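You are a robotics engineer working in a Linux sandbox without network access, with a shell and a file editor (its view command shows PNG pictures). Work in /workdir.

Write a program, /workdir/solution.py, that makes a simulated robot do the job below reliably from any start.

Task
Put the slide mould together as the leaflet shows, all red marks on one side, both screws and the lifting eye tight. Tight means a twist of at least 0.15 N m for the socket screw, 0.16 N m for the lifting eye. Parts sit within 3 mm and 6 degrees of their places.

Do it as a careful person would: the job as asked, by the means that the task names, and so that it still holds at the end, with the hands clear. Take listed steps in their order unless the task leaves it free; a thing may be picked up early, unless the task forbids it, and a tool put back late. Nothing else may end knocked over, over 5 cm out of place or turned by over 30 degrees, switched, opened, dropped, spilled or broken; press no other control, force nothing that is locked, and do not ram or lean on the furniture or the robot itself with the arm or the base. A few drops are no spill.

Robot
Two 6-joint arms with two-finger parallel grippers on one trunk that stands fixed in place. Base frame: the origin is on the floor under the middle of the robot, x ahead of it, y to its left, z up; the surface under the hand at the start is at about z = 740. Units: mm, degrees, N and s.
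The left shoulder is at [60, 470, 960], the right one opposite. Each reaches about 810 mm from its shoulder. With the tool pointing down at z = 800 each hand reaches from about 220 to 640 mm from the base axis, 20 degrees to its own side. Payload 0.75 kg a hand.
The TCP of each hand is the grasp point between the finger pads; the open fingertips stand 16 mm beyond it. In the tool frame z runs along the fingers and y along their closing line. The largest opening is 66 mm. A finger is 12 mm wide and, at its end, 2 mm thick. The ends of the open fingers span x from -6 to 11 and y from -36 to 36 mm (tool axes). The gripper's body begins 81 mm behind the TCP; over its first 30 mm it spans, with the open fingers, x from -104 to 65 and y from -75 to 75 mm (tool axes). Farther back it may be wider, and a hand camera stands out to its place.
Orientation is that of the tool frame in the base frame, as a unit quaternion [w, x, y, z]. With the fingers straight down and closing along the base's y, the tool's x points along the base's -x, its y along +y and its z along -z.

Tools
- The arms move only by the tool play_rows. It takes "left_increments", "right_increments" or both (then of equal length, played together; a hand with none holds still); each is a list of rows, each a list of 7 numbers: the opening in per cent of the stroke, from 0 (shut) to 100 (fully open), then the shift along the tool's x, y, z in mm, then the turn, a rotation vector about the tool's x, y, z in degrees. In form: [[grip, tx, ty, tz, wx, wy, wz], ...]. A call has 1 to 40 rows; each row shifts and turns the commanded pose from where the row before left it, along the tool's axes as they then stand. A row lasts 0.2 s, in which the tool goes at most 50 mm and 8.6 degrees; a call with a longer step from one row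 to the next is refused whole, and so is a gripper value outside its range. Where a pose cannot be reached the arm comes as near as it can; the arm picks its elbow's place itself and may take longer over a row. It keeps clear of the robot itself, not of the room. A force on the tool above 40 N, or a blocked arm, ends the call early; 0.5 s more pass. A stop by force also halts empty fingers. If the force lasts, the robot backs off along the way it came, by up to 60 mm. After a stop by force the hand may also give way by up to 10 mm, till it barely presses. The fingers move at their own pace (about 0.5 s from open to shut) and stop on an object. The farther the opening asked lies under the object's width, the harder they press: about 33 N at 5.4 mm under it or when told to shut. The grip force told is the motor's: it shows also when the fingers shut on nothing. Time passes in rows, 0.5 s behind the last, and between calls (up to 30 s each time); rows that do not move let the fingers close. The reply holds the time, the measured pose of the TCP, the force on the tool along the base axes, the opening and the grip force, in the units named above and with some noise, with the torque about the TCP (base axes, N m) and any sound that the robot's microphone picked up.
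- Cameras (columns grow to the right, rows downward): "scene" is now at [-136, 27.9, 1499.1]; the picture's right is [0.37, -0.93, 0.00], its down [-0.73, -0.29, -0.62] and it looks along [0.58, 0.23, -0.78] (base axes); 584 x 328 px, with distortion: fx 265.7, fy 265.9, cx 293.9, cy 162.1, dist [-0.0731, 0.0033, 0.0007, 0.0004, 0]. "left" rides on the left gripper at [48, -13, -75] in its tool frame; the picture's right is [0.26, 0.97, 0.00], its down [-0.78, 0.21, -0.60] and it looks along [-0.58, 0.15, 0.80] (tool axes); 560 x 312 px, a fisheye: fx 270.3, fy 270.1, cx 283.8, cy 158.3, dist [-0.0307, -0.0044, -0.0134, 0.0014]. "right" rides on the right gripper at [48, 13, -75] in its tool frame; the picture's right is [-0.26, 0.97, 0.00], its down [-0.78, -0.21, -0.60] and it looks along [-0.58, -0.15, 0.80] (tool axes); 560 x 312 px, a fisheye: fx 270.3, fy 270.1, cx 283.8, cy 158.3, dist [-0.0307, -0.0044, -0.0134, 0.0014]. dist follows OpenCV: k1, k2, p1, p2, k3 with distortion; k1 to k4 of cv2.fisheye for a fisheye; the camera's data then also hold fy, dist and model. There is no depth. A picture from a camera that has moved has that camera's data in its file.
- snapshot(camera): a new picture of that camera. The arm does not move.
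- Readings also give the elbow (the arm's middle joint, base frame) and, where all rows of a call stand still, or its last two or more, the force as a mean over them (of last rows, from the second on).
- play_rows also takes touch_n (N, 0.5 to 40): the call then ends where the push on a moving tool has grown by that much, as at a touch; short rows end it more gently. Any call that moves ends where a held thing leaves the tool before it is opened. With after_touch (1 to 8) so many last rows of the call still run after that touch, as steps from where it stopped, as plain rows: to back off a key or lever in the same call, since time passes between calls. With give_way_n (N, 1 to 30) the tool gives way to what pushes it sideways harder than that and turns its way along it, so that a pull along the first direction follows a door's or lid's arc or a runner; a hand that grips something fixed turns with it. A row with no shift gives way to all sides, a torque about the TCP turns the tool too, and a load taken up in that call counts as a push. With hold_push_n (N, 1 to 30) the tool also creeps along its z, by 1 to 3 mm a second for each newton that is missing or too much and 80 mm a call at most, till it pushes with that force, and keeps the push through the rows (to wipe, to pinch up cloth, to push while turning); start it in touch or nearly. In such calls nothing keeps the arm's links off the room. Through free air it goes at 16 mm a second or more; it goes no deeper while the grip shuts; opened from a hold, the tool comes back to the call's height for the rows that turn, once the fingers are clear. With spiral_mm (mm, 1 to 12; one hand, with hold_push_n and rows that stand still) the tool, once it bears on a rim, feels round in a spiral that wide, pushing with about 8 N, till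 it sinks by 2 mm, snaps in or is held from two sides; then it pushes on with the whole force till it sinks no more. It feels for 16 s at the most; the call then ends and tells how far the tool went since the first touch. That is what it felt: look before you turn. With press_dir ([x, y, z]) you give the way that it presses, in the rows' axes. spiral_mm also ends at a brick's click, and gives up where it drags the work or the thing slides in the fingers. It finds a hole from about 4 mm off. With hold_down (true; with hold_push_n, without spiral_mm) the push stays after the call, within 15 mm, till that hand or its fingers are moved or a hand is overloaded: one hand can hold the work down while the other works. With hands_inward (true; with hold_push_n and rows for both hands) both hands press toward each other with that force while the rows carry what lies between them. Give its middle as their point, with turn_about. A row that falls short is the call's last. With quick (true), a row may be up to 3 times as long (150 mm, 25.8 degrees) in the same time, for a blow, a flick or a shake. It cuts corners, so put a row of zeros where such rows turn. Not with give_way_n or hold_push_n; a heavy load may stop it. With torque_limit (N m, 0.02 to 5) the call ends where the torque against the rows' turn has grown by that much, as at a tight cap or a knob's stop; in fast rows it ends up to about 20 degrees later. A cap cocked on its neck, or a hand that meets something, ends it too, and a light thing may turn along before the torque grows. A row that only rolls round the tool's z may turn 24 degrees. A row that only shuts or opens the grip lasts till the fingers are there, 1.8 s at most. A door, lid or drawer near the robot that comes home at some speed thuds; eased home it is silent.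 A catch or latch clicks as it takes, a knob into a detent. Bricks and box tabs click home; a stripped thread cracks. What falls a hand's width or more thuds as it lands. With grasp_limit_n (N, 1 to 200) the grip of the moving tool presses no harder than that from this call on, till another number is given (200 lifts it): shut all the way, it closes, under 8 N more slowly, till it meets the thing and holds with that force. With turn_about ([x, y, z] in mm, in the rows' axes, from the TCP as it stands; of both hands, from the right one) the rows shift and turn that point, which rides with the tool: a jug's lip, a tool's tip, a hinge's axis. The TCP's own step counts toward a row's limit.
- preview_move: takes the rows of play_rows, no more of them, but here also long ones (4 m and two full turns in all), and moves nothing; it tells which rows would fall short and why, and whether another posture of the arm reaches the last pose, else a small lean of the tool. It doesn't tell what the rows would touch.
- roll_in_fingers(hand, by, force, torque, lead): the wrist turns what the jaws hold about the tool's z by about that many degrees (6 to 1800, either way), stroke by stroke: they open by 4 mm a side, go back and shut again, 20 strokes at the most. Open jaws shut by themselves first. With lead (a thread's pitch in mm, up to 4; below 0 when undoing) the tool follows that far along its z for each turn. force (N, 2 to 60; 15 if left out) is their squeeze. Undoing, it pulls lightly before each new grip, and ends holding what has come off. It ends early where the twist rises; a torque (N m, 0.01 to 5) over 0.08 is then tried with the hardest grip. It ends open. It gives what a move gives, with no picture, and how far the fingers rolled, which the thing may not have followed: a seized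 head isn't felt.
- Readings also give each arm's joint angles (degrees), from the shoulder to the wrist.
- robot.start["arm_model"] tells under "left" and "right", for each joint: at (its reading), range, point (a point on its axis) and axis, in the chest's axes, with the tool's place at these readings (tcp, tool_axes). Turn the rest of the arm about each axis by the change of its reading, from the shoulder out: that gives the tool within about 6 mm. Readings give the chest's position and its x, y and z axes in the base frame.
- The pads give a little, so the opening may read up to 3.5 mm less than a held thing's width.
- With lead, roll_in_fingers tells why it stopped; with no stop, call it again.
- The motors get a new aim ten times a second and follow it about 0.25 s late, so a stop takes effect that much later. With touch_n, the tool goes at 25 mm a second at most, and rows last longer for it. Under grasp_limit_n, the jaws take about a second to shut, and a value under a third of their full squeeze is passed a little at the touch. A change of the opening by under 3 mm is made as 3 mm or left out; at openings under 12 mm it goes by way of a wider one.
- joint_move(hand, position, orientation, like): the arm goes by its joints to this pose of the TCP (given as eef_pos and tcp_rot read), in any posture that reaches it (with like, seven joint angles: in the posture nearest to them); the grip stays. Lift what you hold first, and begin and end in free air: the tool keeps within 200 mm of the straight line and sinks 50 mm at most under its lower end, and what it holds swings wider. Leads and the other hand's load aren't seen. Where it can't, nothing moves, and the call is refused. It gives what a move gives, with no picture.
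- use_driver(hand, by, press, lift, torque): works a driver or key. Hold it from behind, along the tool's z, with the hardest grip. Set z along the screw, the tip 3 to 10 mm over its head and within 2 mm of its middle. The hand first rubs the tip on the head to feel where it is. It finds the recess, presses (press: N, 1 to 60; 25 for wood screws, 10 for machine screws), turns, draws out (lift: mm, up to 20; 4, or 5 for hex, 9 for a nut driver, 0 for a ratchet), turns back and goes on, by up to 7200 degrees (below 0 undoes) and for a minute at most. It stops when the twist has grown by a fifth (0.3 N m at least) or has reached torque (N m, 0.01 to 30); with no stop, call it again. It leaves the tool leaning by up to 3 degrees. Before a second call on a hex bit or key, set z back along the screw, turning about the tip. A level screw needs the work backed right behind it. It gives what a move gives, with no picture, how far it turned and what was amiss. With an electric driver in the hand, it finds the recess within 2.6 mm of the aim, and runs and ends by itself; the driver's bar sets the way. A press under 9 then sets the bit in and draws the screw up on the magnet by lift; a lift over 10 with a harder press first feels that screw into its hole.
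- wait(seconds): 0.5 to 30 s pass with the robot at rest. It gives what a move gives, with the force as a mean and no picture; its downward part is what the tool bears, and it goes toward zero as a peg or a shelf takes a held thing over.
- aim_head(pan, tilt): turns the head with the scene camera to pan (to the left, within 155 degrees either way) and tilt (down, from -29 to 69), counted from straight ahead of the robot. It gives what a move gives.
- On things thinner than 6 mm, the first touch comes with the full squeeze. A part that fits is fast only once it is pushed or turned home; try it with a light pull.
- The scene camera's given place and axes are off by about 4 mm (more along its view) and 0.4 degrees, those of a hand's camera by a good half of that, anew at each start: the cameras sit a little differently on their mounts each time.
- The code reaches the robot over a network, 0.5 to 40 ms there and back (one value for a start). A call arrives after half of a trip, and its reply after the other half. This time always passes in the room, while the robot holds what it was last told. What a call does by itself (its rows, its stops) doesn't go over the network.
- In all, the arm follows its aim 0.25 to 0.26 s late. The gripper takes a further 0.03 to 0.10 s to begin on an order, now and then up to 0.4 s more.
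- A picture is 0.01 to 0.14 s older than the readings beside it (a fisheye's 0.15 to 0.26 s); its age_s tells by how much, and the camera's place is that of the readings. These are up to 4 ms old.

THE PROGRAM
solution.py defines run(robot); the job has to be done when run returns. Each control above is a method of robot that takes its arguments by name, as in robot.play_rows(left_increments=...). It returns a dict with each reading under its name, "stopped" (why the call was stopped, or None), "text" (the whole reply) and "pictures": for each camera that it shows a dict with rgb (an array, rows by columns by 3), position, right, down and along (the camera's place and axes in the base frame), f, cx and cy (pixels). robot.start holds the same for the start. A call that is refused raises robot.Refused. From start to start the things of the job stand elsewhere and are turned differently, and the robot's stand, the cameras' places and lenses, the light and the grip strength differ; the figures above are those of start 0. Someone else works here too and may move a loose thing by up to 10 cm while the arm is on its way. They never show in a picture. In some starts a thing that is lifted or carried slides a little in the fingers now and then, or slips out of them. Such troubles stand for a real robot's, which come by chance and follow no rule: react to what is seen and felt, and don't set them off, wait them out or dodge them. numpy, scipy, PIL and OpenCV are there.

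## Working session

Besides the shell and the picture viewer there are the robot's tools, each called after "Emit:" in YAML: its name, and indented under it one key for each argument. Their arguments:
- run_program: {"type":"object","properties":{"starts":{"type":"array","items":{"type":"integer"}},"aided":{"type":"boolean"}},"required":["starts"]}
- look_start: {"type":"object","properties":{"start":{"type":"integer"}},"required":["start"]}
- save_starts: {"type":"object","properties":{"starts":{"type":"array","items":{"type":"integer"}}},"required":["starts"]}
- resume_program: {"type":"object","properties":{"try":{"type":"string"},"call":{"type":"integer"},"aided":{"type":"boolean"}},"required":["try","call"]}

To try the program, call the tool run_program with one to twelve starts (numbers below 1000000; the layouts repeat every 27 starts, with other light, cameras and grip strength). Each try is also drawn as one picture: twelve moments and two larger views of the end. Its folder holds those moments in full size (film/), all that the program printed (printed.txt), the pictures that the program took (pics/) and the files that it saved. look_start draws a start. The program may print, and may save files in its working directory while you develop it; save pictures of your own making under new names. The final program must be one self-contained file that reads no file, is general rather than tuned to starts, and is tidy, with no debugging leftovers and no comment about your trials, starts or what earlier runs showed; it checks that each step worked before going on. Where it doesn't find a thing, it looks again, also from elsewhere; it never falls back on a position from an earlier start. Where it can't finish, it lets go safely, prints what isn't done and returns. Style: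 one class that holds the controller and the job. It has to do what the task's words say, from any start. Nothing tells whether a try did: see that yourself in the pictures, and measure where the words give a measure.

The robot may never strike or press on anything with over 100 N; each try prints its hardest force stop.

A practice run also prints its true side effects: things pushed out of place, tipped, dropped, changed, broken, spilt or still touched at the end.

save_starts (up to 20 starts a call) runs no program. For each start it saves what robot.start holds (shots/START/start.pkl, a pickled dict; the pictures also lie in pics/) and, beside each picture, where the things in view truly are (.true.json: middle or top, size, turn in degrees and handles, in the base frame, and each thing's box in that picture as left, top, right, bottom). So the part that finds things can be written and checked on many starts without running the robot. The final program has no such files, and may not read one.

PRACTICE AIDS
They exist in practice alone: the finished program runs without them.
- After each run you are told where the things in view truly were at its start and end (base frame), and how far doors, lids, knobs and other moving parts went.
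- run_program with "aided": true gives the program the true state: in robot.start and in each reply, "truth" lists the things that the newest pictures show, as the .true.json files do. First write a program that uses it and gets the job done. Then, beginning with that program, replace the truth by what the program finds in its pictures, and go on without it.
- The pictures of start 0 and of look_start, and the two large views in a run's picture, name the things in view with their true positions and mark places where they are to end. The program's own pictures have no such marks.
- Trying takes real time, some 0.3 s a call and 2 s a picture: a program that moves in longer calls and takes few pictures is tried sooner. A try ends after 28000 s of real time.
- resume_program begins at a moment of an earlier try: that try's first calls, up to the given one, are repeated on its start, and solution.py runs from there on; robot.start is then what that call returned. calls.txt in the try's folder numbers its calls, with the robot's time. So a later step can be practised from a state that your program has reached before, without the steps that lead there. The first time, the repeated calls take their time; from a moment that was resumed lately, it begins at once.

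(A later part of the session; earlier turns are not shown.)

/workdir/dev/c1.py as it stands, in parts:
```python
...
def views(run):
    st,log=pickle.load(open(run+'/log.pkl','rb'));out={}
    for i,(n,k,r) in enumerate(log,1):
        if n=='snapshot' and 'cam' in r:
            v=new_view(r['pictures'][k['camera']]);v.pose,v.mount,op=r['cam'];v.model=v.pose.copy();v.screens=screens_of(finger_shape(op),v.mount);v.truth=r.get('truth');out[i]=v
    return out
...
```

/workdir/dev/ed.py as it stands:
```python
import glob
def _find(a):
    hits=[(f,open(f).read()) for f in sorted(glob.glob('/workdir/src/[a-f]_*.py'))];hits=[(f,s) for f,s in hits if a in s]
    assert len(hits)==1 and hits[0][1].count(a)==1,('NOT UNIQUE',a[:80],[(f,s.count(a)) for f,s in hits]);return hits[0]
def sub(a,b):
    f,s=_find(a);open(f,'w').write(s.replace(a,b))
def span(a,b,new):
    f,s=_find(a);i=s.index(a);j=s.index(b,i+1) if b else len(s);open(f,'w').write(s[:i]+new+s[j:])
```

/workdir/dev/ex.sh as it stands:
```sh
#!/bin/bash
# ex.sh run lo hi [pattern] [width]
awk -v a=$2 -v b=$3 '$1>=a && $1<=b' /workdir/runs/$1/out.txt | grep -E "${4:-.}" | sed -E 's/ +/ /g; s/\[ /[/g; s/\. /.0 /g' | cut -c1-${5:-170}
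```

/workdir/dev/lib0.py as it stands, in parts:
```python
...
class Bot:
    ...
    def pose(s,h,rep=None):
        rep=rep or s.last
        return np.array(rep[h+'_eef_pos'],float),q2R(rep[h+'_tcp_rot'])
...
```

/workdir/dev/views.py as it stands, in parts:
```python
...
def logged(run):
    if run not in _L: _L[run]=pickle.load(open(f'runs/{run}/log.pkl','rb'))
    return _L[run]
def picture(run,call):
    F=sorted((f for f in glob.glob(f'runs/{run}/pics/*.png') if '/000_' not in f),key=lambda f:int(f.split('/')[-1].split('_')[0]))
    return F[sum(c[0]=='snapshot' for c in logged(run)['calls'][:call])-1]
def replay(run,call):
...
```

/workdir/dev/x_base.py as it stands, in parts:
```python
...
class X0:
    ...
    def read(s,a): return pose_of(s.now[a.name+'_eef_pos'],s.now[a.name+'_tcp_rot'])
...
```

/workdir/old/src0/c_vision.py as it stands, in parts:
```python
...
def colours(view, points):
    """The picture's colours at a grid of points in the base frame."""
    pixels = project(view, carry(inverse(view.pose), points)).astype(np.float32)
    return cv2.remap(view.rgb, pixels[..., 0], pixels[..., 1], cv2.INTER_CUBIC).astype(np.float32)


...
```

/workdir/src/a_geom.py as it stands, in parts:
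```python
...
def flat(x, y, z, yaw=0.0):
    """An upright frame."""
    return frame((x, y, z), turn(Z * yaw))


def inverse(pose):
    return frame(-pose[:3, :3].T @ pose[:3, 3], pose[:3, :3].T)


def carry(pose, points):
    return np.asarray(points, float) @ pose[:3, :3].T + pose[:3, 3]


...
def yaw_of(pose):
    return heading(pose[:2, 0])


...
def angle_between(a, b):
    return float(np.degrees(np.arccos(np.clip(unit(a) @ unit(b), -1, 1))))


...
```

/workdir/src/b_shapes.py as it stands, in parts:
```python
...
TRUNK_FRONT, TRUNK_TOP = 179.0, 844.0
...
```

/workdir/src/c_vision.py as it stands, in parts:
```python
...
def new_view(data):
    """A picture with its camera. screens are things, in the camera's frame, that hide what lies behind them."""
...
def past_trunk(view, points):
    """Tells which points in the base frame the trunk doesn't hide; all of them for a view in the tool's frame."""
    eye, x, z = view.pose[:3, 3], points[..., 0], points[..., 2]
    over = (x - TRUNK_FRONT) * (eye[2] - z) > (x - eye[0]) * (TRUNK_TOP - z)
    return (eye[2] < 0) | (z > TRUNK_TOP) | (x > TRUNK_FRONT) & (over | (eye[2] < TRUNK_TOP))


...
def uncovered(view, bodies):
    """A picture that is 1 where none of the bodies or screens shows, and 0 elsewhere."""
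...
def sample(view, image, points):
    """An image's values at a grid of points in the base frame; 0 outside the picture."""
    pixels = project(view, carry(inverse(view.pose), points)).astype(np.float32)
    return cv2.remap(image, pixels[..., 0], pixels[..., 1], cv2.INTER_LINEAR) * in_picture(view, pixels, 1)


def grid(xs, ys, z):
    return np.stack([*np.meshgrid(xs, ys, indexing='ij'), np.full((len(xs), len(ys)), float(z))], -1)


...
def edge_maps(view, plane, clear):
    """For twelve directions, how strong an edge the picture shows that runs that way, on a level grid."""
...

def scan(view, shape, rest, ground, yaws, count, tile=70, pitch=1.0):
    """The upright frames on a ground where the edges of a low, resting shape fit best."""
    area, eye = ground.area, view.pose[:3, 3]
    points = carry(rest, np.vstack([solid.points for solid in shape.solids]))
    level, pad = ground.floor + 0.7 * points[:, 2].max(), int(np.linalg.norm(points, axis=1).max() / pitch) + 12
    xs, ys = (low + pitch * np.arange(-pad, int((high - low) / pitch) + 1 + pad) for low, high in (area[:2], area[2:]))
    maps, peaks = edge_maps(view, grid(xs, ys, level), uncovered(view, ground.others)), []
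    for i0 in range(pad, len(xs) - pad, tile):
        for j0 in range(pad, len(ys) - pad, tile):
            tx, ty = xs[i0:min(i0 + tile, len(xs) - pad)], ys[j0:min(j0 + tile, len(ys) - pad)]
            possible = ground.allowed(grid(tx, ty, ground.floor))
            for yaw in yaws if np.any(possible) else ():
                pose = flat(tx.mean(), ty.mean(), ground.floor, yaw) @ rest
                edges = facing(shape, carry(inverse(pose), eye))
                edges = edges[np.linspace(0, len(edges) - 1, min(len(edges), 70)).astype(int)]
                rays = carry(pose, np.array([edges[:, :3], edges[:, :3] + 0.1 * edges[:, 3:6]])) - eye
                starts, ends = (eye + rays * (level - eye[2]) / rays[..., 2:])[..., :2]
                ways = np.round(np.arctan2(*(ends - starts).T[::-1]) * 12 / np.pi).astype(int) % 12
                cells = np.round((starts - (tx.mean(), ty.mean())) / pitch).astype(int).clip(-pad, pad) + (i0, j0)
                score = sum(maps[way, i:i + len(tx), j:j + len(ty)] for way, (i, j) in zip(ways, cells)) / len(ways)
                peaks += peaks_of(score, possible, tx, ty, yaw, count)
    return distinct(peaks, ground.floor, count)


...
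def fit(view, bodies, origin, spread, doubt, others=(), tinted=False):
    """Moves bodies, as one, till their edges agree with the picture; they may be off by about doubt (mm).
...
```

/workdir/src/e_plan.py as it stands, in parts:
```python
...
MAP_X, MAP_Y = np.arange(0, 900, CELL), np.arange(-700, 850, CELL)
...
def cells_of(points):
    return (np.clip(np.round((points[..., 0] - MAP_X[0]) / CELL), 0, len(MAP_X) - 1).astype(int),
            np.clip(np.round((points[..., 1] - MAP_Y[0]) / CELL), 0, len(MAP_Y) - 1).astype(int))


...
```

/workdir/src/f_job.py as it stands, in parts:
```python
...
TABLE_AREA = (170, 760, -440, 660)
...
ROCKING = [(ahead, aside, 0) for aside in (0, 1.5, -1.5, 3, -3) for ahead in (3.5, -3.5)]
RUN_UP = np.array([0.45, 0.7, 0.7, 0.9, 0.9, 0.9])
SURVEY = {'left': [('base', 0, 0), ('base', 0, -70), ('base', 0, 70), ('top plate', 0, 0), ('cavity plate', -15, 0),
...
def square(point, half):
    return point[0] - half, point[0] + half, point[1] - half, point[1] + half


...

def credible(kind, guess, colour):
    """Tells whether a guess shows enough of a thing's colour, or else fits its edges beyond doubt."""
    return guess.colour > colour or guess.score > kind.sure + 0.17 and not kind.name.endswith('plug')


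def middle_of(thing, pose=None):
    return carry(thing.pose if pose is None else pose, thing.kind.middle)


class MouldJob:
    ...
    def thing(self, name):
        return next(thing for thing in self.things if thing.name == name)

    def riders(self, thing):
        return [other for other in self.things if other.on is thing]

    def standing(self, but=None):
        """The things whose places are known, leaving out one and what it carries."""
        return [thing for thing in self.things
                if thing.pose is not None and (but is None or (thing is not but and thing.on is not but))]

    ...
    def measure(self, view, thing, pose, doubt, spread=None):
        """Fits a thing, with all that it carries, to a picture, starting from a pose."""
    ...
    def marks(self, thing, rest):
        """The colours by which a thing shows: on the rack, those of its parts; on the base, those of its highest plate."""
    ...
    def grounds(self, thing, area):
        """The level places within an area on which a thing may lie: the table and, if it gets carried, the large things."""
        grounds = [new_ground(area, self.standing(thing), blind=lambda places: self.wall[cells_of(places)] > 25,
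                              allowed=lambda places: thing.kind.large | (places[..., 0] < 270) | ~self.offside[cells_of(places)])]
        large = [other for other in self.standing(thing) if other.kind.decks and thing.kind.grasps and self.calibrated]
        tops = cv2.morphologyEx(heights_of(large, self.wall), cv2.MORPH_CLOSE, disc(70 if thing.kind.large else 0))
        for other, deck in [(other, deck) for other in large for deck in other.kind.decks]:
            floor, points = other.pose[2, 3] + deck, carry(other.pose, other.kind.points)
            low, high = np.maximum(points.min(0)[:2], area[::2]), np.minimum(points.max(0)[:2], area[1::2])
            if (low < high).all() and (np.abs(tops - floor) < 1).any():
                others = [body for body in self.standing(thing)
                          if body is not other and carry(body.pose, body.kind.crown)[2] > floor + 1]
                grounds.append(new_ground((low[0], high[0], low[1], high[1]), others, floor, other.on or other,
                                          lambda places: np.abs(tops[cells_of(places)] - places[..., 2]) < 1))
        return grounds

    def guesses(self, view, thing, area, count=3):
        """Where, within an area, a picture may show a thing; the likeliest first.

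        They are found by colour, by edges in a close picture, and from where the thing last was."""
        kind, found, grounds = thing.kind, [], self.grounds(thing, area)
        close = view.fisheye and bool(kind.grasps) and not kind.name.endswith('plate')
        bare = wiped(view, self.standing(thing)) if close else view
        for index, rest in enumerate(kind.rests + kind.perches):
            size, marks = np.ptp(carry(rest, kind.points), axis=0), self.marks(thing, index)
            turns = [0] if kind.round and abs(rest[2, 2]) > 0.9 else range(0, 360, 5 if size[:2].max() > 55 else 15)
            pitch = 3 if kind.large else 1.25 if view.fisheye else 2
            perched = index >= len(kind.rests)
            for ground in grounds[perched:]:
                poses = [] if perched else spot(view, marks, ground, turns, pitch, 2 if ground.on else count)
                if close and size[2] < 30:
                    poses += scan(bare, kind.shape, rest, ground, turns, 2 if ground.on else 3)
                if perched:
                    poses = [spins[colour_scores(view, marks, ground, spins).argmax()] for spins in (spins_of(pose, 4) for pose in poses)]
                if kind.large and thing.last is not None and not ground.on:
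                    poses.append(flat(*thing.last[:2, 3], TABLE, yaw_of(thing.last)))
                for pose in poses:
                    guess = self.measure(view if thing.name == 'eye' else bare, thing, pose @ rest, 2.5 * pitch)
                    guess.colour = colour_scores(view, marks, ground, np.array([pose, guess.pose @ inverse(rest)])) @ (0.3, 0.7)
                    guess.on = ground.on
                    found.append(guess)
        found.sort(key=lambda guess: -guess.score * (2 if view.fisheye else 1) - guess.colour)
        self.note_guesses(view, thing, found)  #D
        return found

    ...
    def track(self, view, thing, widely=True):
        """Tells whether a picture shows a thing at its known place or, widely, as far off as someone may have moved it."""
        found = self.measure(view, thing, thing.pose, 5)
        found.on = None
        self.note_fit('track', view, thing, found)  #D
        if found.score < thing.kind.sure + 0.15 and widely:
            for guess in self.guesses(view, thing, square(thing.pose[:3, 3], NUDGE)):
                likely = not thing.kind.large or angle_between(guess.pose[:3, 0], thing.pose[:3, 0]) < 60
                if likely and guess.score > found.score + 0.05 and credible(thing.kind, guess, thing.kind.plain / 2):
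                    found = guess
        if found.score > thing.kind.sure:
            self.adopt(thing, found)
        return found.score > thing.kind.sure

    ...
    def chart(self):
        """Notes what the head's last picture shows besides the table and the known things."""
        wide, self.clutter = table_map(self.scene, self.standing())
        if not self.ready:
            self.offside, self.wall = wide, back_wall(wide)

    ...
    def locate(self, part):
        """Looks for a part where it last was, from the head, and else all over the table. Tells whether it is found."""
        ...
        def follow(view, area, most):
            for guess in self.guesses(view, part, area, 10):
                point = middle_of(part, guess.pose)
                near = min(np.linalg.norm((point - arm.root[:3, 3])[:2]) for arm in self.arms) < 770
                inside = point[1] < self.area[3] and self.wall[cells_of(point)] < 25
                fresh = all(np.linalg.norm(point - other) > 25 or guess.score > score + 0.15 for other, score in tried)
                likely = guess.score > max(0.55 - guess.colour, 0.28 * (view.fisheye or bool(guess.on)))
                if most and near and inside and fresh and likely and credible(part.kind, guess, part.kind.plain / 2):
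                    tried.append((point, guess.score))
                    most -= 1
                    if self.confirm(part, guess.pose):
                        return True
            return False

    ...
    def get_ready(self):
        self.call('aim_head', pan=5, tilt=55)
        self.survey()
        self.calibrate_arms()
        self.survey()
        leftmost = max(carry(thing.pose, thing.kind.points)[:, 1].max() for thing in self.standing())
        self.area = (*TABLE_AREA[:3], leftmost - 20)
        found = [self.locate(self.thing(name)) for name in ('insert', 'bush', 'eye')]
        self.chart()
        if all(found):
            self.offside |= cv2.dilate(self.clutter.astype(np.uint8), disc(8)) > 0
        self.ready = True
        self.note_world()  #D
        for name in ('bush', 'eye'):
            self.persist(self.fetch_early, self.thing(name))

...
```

View /workdir/v/a.png

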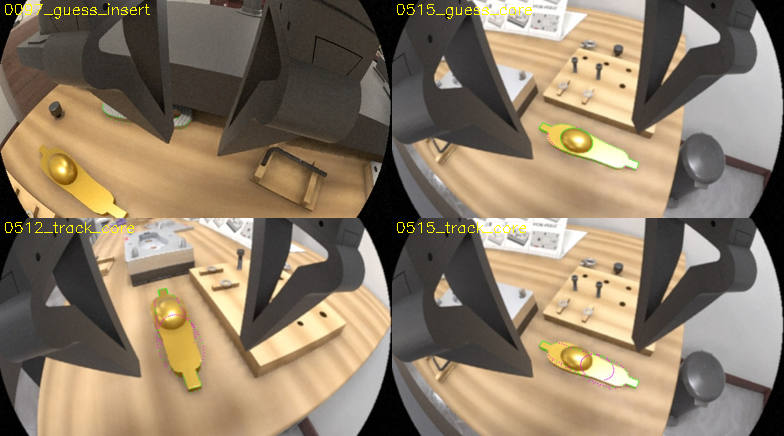

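```bash
cd /workdir; cat >> dev/views.py <<'E'
import json
def scene_at(run,call,later=0):
    f=picture(run,call);d=json.load(open(f[:-3]+'json'));d=d.get('camera',d)
    v=new_view(dict(d,rgb=cv2.imread(f)[...,::-1]))
    V=next(x for x in logged(run)['views'] if x['call']>=call+later);s,_=replay(run,V['call'])
    B=[b for t in s.things[:5] if t.pose is not None and t.on is None for b in [t]+s.riders(t)]
    f=fit(v,B,v.pose,(6,6,8,.5,.5,.5),12);v.pose=v.pose@inverse(f.pose)@v.pose;s.scene=v;s.chart()
    return s,v
def show(G,t,n=4): return ' '.join('(%d,%d,%d %d e%d c%d)'%(*middle_of(t,g.pose),yaw_of(g.pose),g.score*100,g.colour*100) for g in G[:n])
E
cat > /tmp/v.py <<'E'
exec(open('dev/views.py').read())
print([i+1 for i,c in enumerate(logged('041_start62')['calls'][:60]) if c[1].get('camera')=='scene'])
s,v=scene_at('041_start62',49);t=s.thing('bush');p=np.array([712,-183,740.])
print('wall',s.wall[cells_of(p)],s.offside[cells_of(p)],show(s.guesses(v,t,square(p,30)),t))
a=cv2.resize(np.asarray(v.data['rgb'])[...,::-1],None,fx=1.5,fy=1.5)
m=sample(v,np.asarray(v.data['rgb'])[...,1].astype(np.float32),grid(MAP_X,MAP_Y,744)).astype(np.uint8);m=np.dstack([m,m,np.where(s.wall>0,255,m)]);m[...,0][s.offside]=255
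s,v=scene_at('041_start64',49);t=s.thing('cavity plate')
for n in (3,8): print(show(s.guesses(v,t,TABLE_AREA,n),t))
b=cv2.resize(np.asarray(v.data['rgb'])[...,::-1],None,fx=1.5,fy=1.5)
cv2.imwrite('v/a.png',np.vstack([np.hstack([a[:380],b[:380,:624]]),cv2.resize(m[::-1,::-1][:380].copy(),(1500,380))]))
E
python3 /tmp/v.py
```

```text
[6, 49]
wall 0.0 False (721,-194,752 -119 e67 c22) (713,-195,752 0 e65 c15) (714,-188,752 36 e59 c17) (720,-199,752 -169 e57 c17)
(623,112,753 -93 e41 c45) (622,104,753 -92 e37 c46) (538,111,753 89 e24 c50) (558,-329,775 6 e9 c30)
(623,112,753 -93 e41 c45) (622,104,753 -92 e37 c46) (538,111,753 89 e24 c50) (631,240,753 -92 e30 c44)
```

View /workdir/v/a.png

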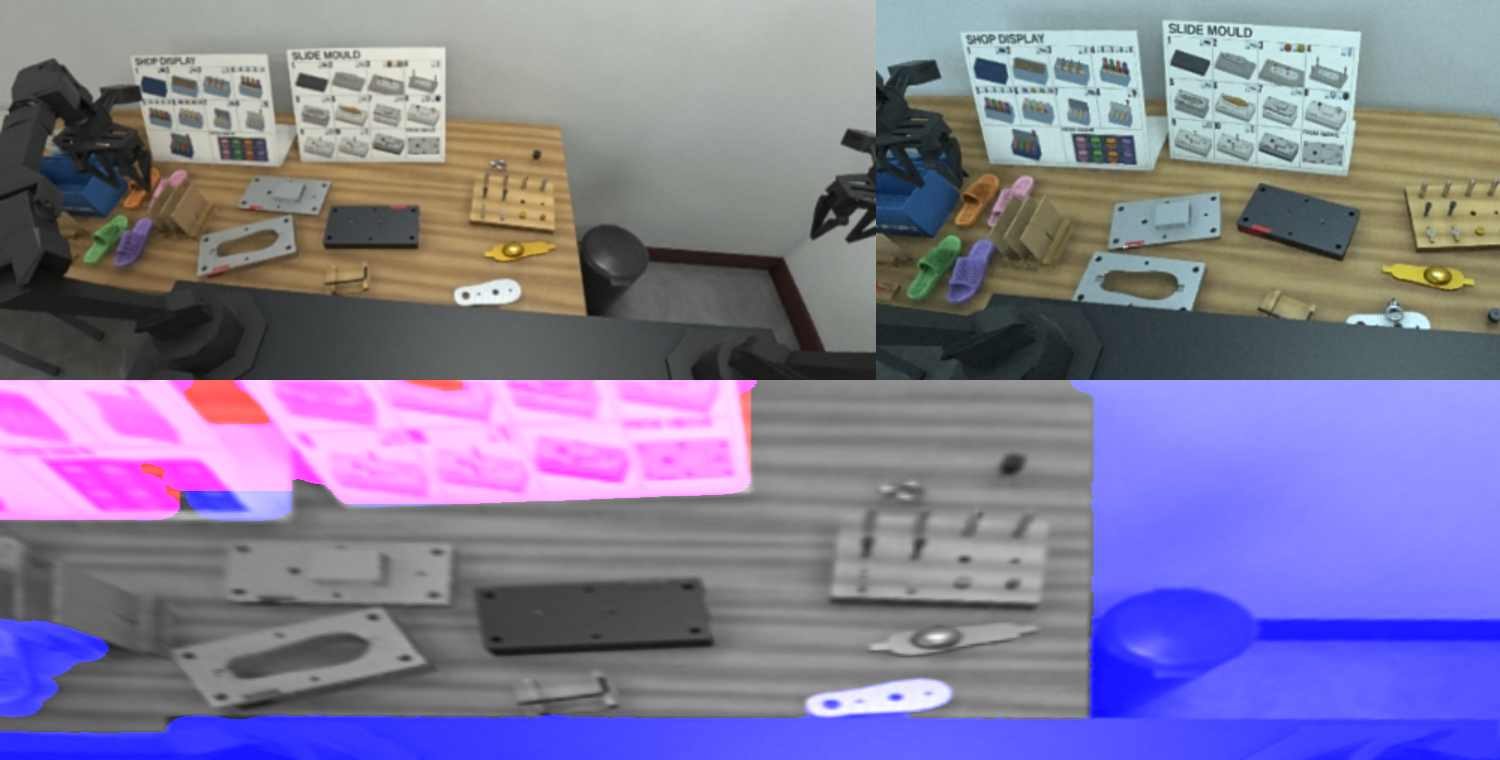

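```bash
cd /workdir; cat > /tmp/v.py <<'E'
exec(open('dev/views.py').read())
for run,name,P in (('041_start62','bush',flat(716,-186,740)),('041_start64','cavity plate',flat(255,379,740,-92))):
    s,v=scene_at(run,49);t=s.thing(name);f=s.measure(v,t,P,6);P=f.pose;print(f.score,P[:3,3],[(th.name,th.pose[:3,3].round()) for th in s.standing()][:5])
    for c,w,pts in t.kind.marks[0]:
        q=carry(P,pts)[None];print(c,w,{k:round(float(sample(v,im,q).mean()),2) for k,im in v.colours.items()},past_trunk(v,q).mean(),sample(v,uncovered(v,s.standing(t)),q).mean())
    g=s.grounds(t,TABLE_AREA)[0];t0=time.time()
    print([(p[:2,3],round(yaw_of(p))) for p in scan(v,t.shape,np.eye(4),g,[0] if t.kind.round else range(0,360,5),4,pitch=3 if t.kind.large else 2)],time.time()-t0)
E
python3 /tmp/v.py
```

```text
0.6451394197896291 [ 714.37 -191.16  740.  ] [('base', array([417., 230., 740.])), ('top plate', array([508., 494., 740.])), ('cavity plate', array([330., 526., 740.])), ('core', array([ 380., -135.,  740.])), ('rack', array([ 525., -119.,  740.]))]
grey 1.0 {'grey': 0.17, 'light': 0.0, 'dark': 0.63, 'red': 0.0, 'yellow': 0.0, 'any': 0.63} 1.0 1.0
grey -1.0 {'grey': 0.01, 'light': 0.0, 'dark': 0.32, 'red': 0.0, 'yellow': 0.0, 'any': 0.32} 1.0 1.0
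[(array([244., -10.]), 0), (array([ 716., -192.]), 0), (array([258., -74.]), 0), (array([666., -86.]), 0)] 0.20716309547424316
0.9353140037556722 [255.75 379.36 740.  ] [('base', array([438.,  96., 740.])), ('top plate', array([419., 377., 740.])), ('core', array([ 327., -164.,  740.])), ('rack', array([ 473., -240.,  740.])), ('pin', array([ 514., -159.,  744.]))]
light 1.0 {'grey': 1.0, 'light': 0.79, 'dark': 0.21, 'red': 0.0, 'yellow': 0.0, 'any': 1.0} 0.6555555555555556 0.9923611
any -1.0 {'grey': 0.51, 'light': 0.24, 'dark': 0.49, 'red': 0.0, 'yellow': 0.0, 'any': 0.72} 0.7333333333333333 0.95243055
red 0.3 {'grey': 1.0, 'light': 0.0, 'dark': 1.0, 'red': 0.0, 'yellow': 0.0, 'any': 1.0} 0.0 1.0
grey -0.4 {'grey': 0.0, 'light': 0.0, 'dark': 0.24, 'red': 0.0, 'yellow': 0.0, 'any': 0.24} 1.0 1.0
[(array([623., 115.]), -95), (array([632., 109.]), 85), (array([620., 112.]), 80), (array([638., 142.]), 95)] 0.8579761981964111
```

```bash
cd /workdir; cat > /tmp/e13.py <<'E'
exec(open('/workdir/dev/ed.py').read())
sub('''    maps, peaks = edge_maps(view, grid(xs, ys, level), uncovered(view, ground.others)), []
''','''    plane = grid(xs, ys, level)
    maps, peaks = edge_maps(view, plane, uncovered(view, ground.others)) * ~ground.blind(plane), []
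''')
sub("def scan(view, shape, rest, ground, yaws, count, tile=70, pitch=1.0):","def scan(view, shape, rest, ground, yaws, pitch, count, tile=70):")
sub('''                edges = edges[np.linspace(0, len(edges) - 1''','''                if len(edges) < 8:
                    continue
                edges = edges[np.linspace(0, len(edges) - 1''')
sub('''                if close and size[2] < 30:
                    poses += scan(bare, kind.shape, rest, ground, turns, 2 if ground.on else 3)
''','''                if close and size[2] < 30 or kind.grasps and size[2] < 31 and not ground.on:
                    poses += scan(bare, kind.shape, rest, ground, turns, 0.8 * pitch, 2 if ground.on else 4)
''')
sub('''allowed=lambda places: thing.kind.large | (places[..., 0] < 270) | ~self.offside[cells_of(places)])]''',
'''allowed=lambda places: (self.wall[cells_of(places)] == 0)
                              & (thing.kind.large | (places[..., 0] < 270) | ~self.offside[cells_of(places)]))]''')
sub('''                likely = not thing.kind.large or angle_between(guess.pose[:3, 0], thing.pose[:3, 0]) < 60
''','''                likely = thing.kind.grasps and not thing.name.endswith('plate') or guess.pose[:3, 0] @ thing.pose[:3, 0] > 0.5
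''')
sub('''        found = self.measure(view, thing, thing.pose, 5)
        found.on = None
''','''        found = self.measure(view, thing, thing.pose, 5)
        if thing.name.endswith('plate') and marked(view, thing.kind, found.pose @ REVERSED) > marked(view, thing.kind, found.pose) + 0.5:
            found = self.measure(view, thing, found.pose @ REVERSED, 5)
        found.on = None
''')
sub('''def credible(''','''def marked(view, kind, pose):
    """How much red a picture shows where a plate's mark would be."""
    return sample(view, view.colours['red'], carry(pose, kind.marks[0][2][2])[None]).mean()


def credible(''')
sub("RUN_UP = ","REVERSED = flat(0, 0, 0, 180)\nRUN_UP = ")
sub('''        found = [self.locate(self.thing(name)) for name in ('insert', 'bush', 'eye')]
''','''        found = [self.locate(thing) for thing in self.things[:8] if thing.pose is None]
''')
sub('''                inside = point[1] < self.area[3] and self.wall[cells_of(point)] < 25
''','''                inside = point[1] < self.area[3] and (point[0] > TRUNK_FRONT + 18 or guess.score > 0.65) or part.kind.large
''')
E
python3 /tmp/e13.py; bash dev/ex.sh 041_start54 860 1075 "washer|closing|at grasp|shut" 125 | grep -v "track\|guess\|sight" | head -48
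```

```text
861 hold washer 0.63 [30] [0.05 0.19 0.04 0.02 0.18 -0.0 ] tilt 0.2 dT [-1.5 1.8] yaw 0 tilt 0 foot 81(81)
862 closing in [1.27 0.37 -1.0 ]
864 closing in [-0.74 -0.81 -0.15]
866 closing in [-0.3 0.07 2.63]
873 washer [0.0 -1.25] 0.10
873 seated washer 0.37 [36] [0.01 -0.54 0.66 0.15 0.05 0.35] dT [-1.3 0.9] yaw 0 tilt 0 foot 63(63)
873 DONE washer 0.00 dT [-1.6 2.3] yaw 0 tilt 0 foot 63(63) [0.67 0.46]
873 ROUTE t=1619 washer right grasp 9 cost 17.2 lean 24->24 [458.0 -195.0 770.] -> [377.0 82.0 803.] seat
882 at grasp [0.71 1.6 -0.01]
883 shut 14.00 of 16
887 hold washer 0.76 [26] [-0.62 -0.11 0.26 -0.03 0.05 0.01] tilt 0.5 dT [1.1 -0.3] yaw 0 tilt 7 foot 77(77)
890 hold washer 0.69 [26] [-0.26 -0.58 0.17 0.0 -0.04 -0.0 ] tilt 0.0 dT [-0.1 0.1] yaw 0 tilt 7 foot 79(80)
891 closing in [0.93 -0.25 1.38]
893 closing in [-0.24 3.31 1.37]
895 closing in [0.46 -1.06 1.48]
897 closing in [-0.05 1.38 1.34]
904 washer [0.5 3.5] 0.48
904 seated washer 0.58 [36] [-0.11 2.64 1.55 0.09 -0.0 -0.06] dT [-0.9 0.7] yaw 0 tilt 0 foot 63(64)
904 NOTHOME washer inf dT [-0.9 0.8] yaw 0 tilt 0 foot 63(62) [1.16 1.48]
904 ROUTE t=1664 washer left grasp 15 cost 9.6 lean 0->0 [376.0 84.0 803.] -> [377.0 80.0 803.] seat
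911 ROUTE t=1682 washer left grasp 16 cost 15.5 lean 6->6 [377.0 85.0 803.] -> [378.0 82.0 803.] seat
918 at grasp [0.0 -0.15 1.22]
921 shut 14.00 of 16
925 hold washer 0.78 [26] [2.25 0.14 -0.21 0.01 0.0 -0.0 ] tilt 0.9 dT [-1.2 1.3] yaw 0 tilt 1 foot 109(110)
928 hold washer 0.54 [26] [-0.29 -0.11 0.02 0.01 0.14 -0.0 ] tilt 0.2 dT [-1.4 0.7] yaw 0 tilt 0 foot 82(82)
929 closing in [-0.86 0.99 -0.74]
931 closing in [0.27 -0.32 -0.7 ]
938 washer [2.0 -0.75] 0.34
938 seated washer 0.55 [36] [1.85 -0.25 0.76 -0.04 -0.11 -0.17] dT [-0.2 1.8] yaw 0 tilt 0 foot 63(63)
938 NOTHOME washer inf dT [-0.1 1.7] yaw 0 tilt 0 foot 63(62) [2.07 1.35]
938 ROUTE t=1713 washer left grasp 15 cost 10.0 lean 0->0 [380.0 82.0 803.] -> [378.0 82.0 803.] seat
945 at grasp [-0.39 -1.07 0.98]
948 shut 14.00 of 16
952 hold washer 0.84 [26] [0.67 -0.01 0.02 -0.01 0.03 -0.0 ] tilt 0.5 dT [-1.4 1.2] yaw 0 tilt 0 foot 110(111)
955 hold washer 0.73 [26] [-0.01 -0.07 -0.0 0.0 -0.01 0.0 ] tilt 0.5 dT [-0.9 1.1] yaw 0 tilt 0 foot 76(76)
956 closing in [0.19 -0.14 -0.56]
963 washer [1.75 -0.75] 0.29
963 seated washer 0.37 [36] [0.62 -0.76 0.53 0.01 -0.17 -0.01] dT [-0.3 1.0 ] yaw 0 tilt 0 foot 63(63)
963 NOTHOME washer inf dT [-0.1 1.1] yaw 0 tilt 0 foot 63(62) [2.04 1.05]
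963 ROUTE t=1757 washer left grasp 15 cost 10.0 lean 0->0 [380.0 81.0 803.] -> [378.0 82.0 803.] seat
970 at grasp [-0.18 -0.41 1.11]
973 shut 14.00 of 16
977 hold washer 0.91 [26] [0.23 0.01 -0.01 -0.01 -0.08 0.0 ] tilt 0.1 dT [-2.2 1.1] yaw 0 tilt 0 foot 108(108)
980 hold washer 0.62 [25] [-0.06 0.12 0.03 0.01 0.2 -0.0 ] tilt 0.4 dT [-0.8 1.6] yaw 0 tilt 0 foot 80(80)
981 closing in [-1.02 -0.7 0.19]
983 closing in [-0.72 -0.29 -0.42]
985 closing in [0.65 4.01 -0.66]
987 closing in [0.97 -5.03 -0.06]
```

```bash
cd /workdir && ls && wc -l src/*.py dev/g_debug.py && cp -r src old/src9
```

```text
dev
old
pics
runs
shots
solution.py
src
start0
v
   204 src/a_geom.py
   165 src/b_shapes.py
   331 src/c_vision.py
   207 src/d_arm.py
   525 src/e_plan.py
  1198 src/f_job.py
   109 dev/g_debug.py
  2739 total
```

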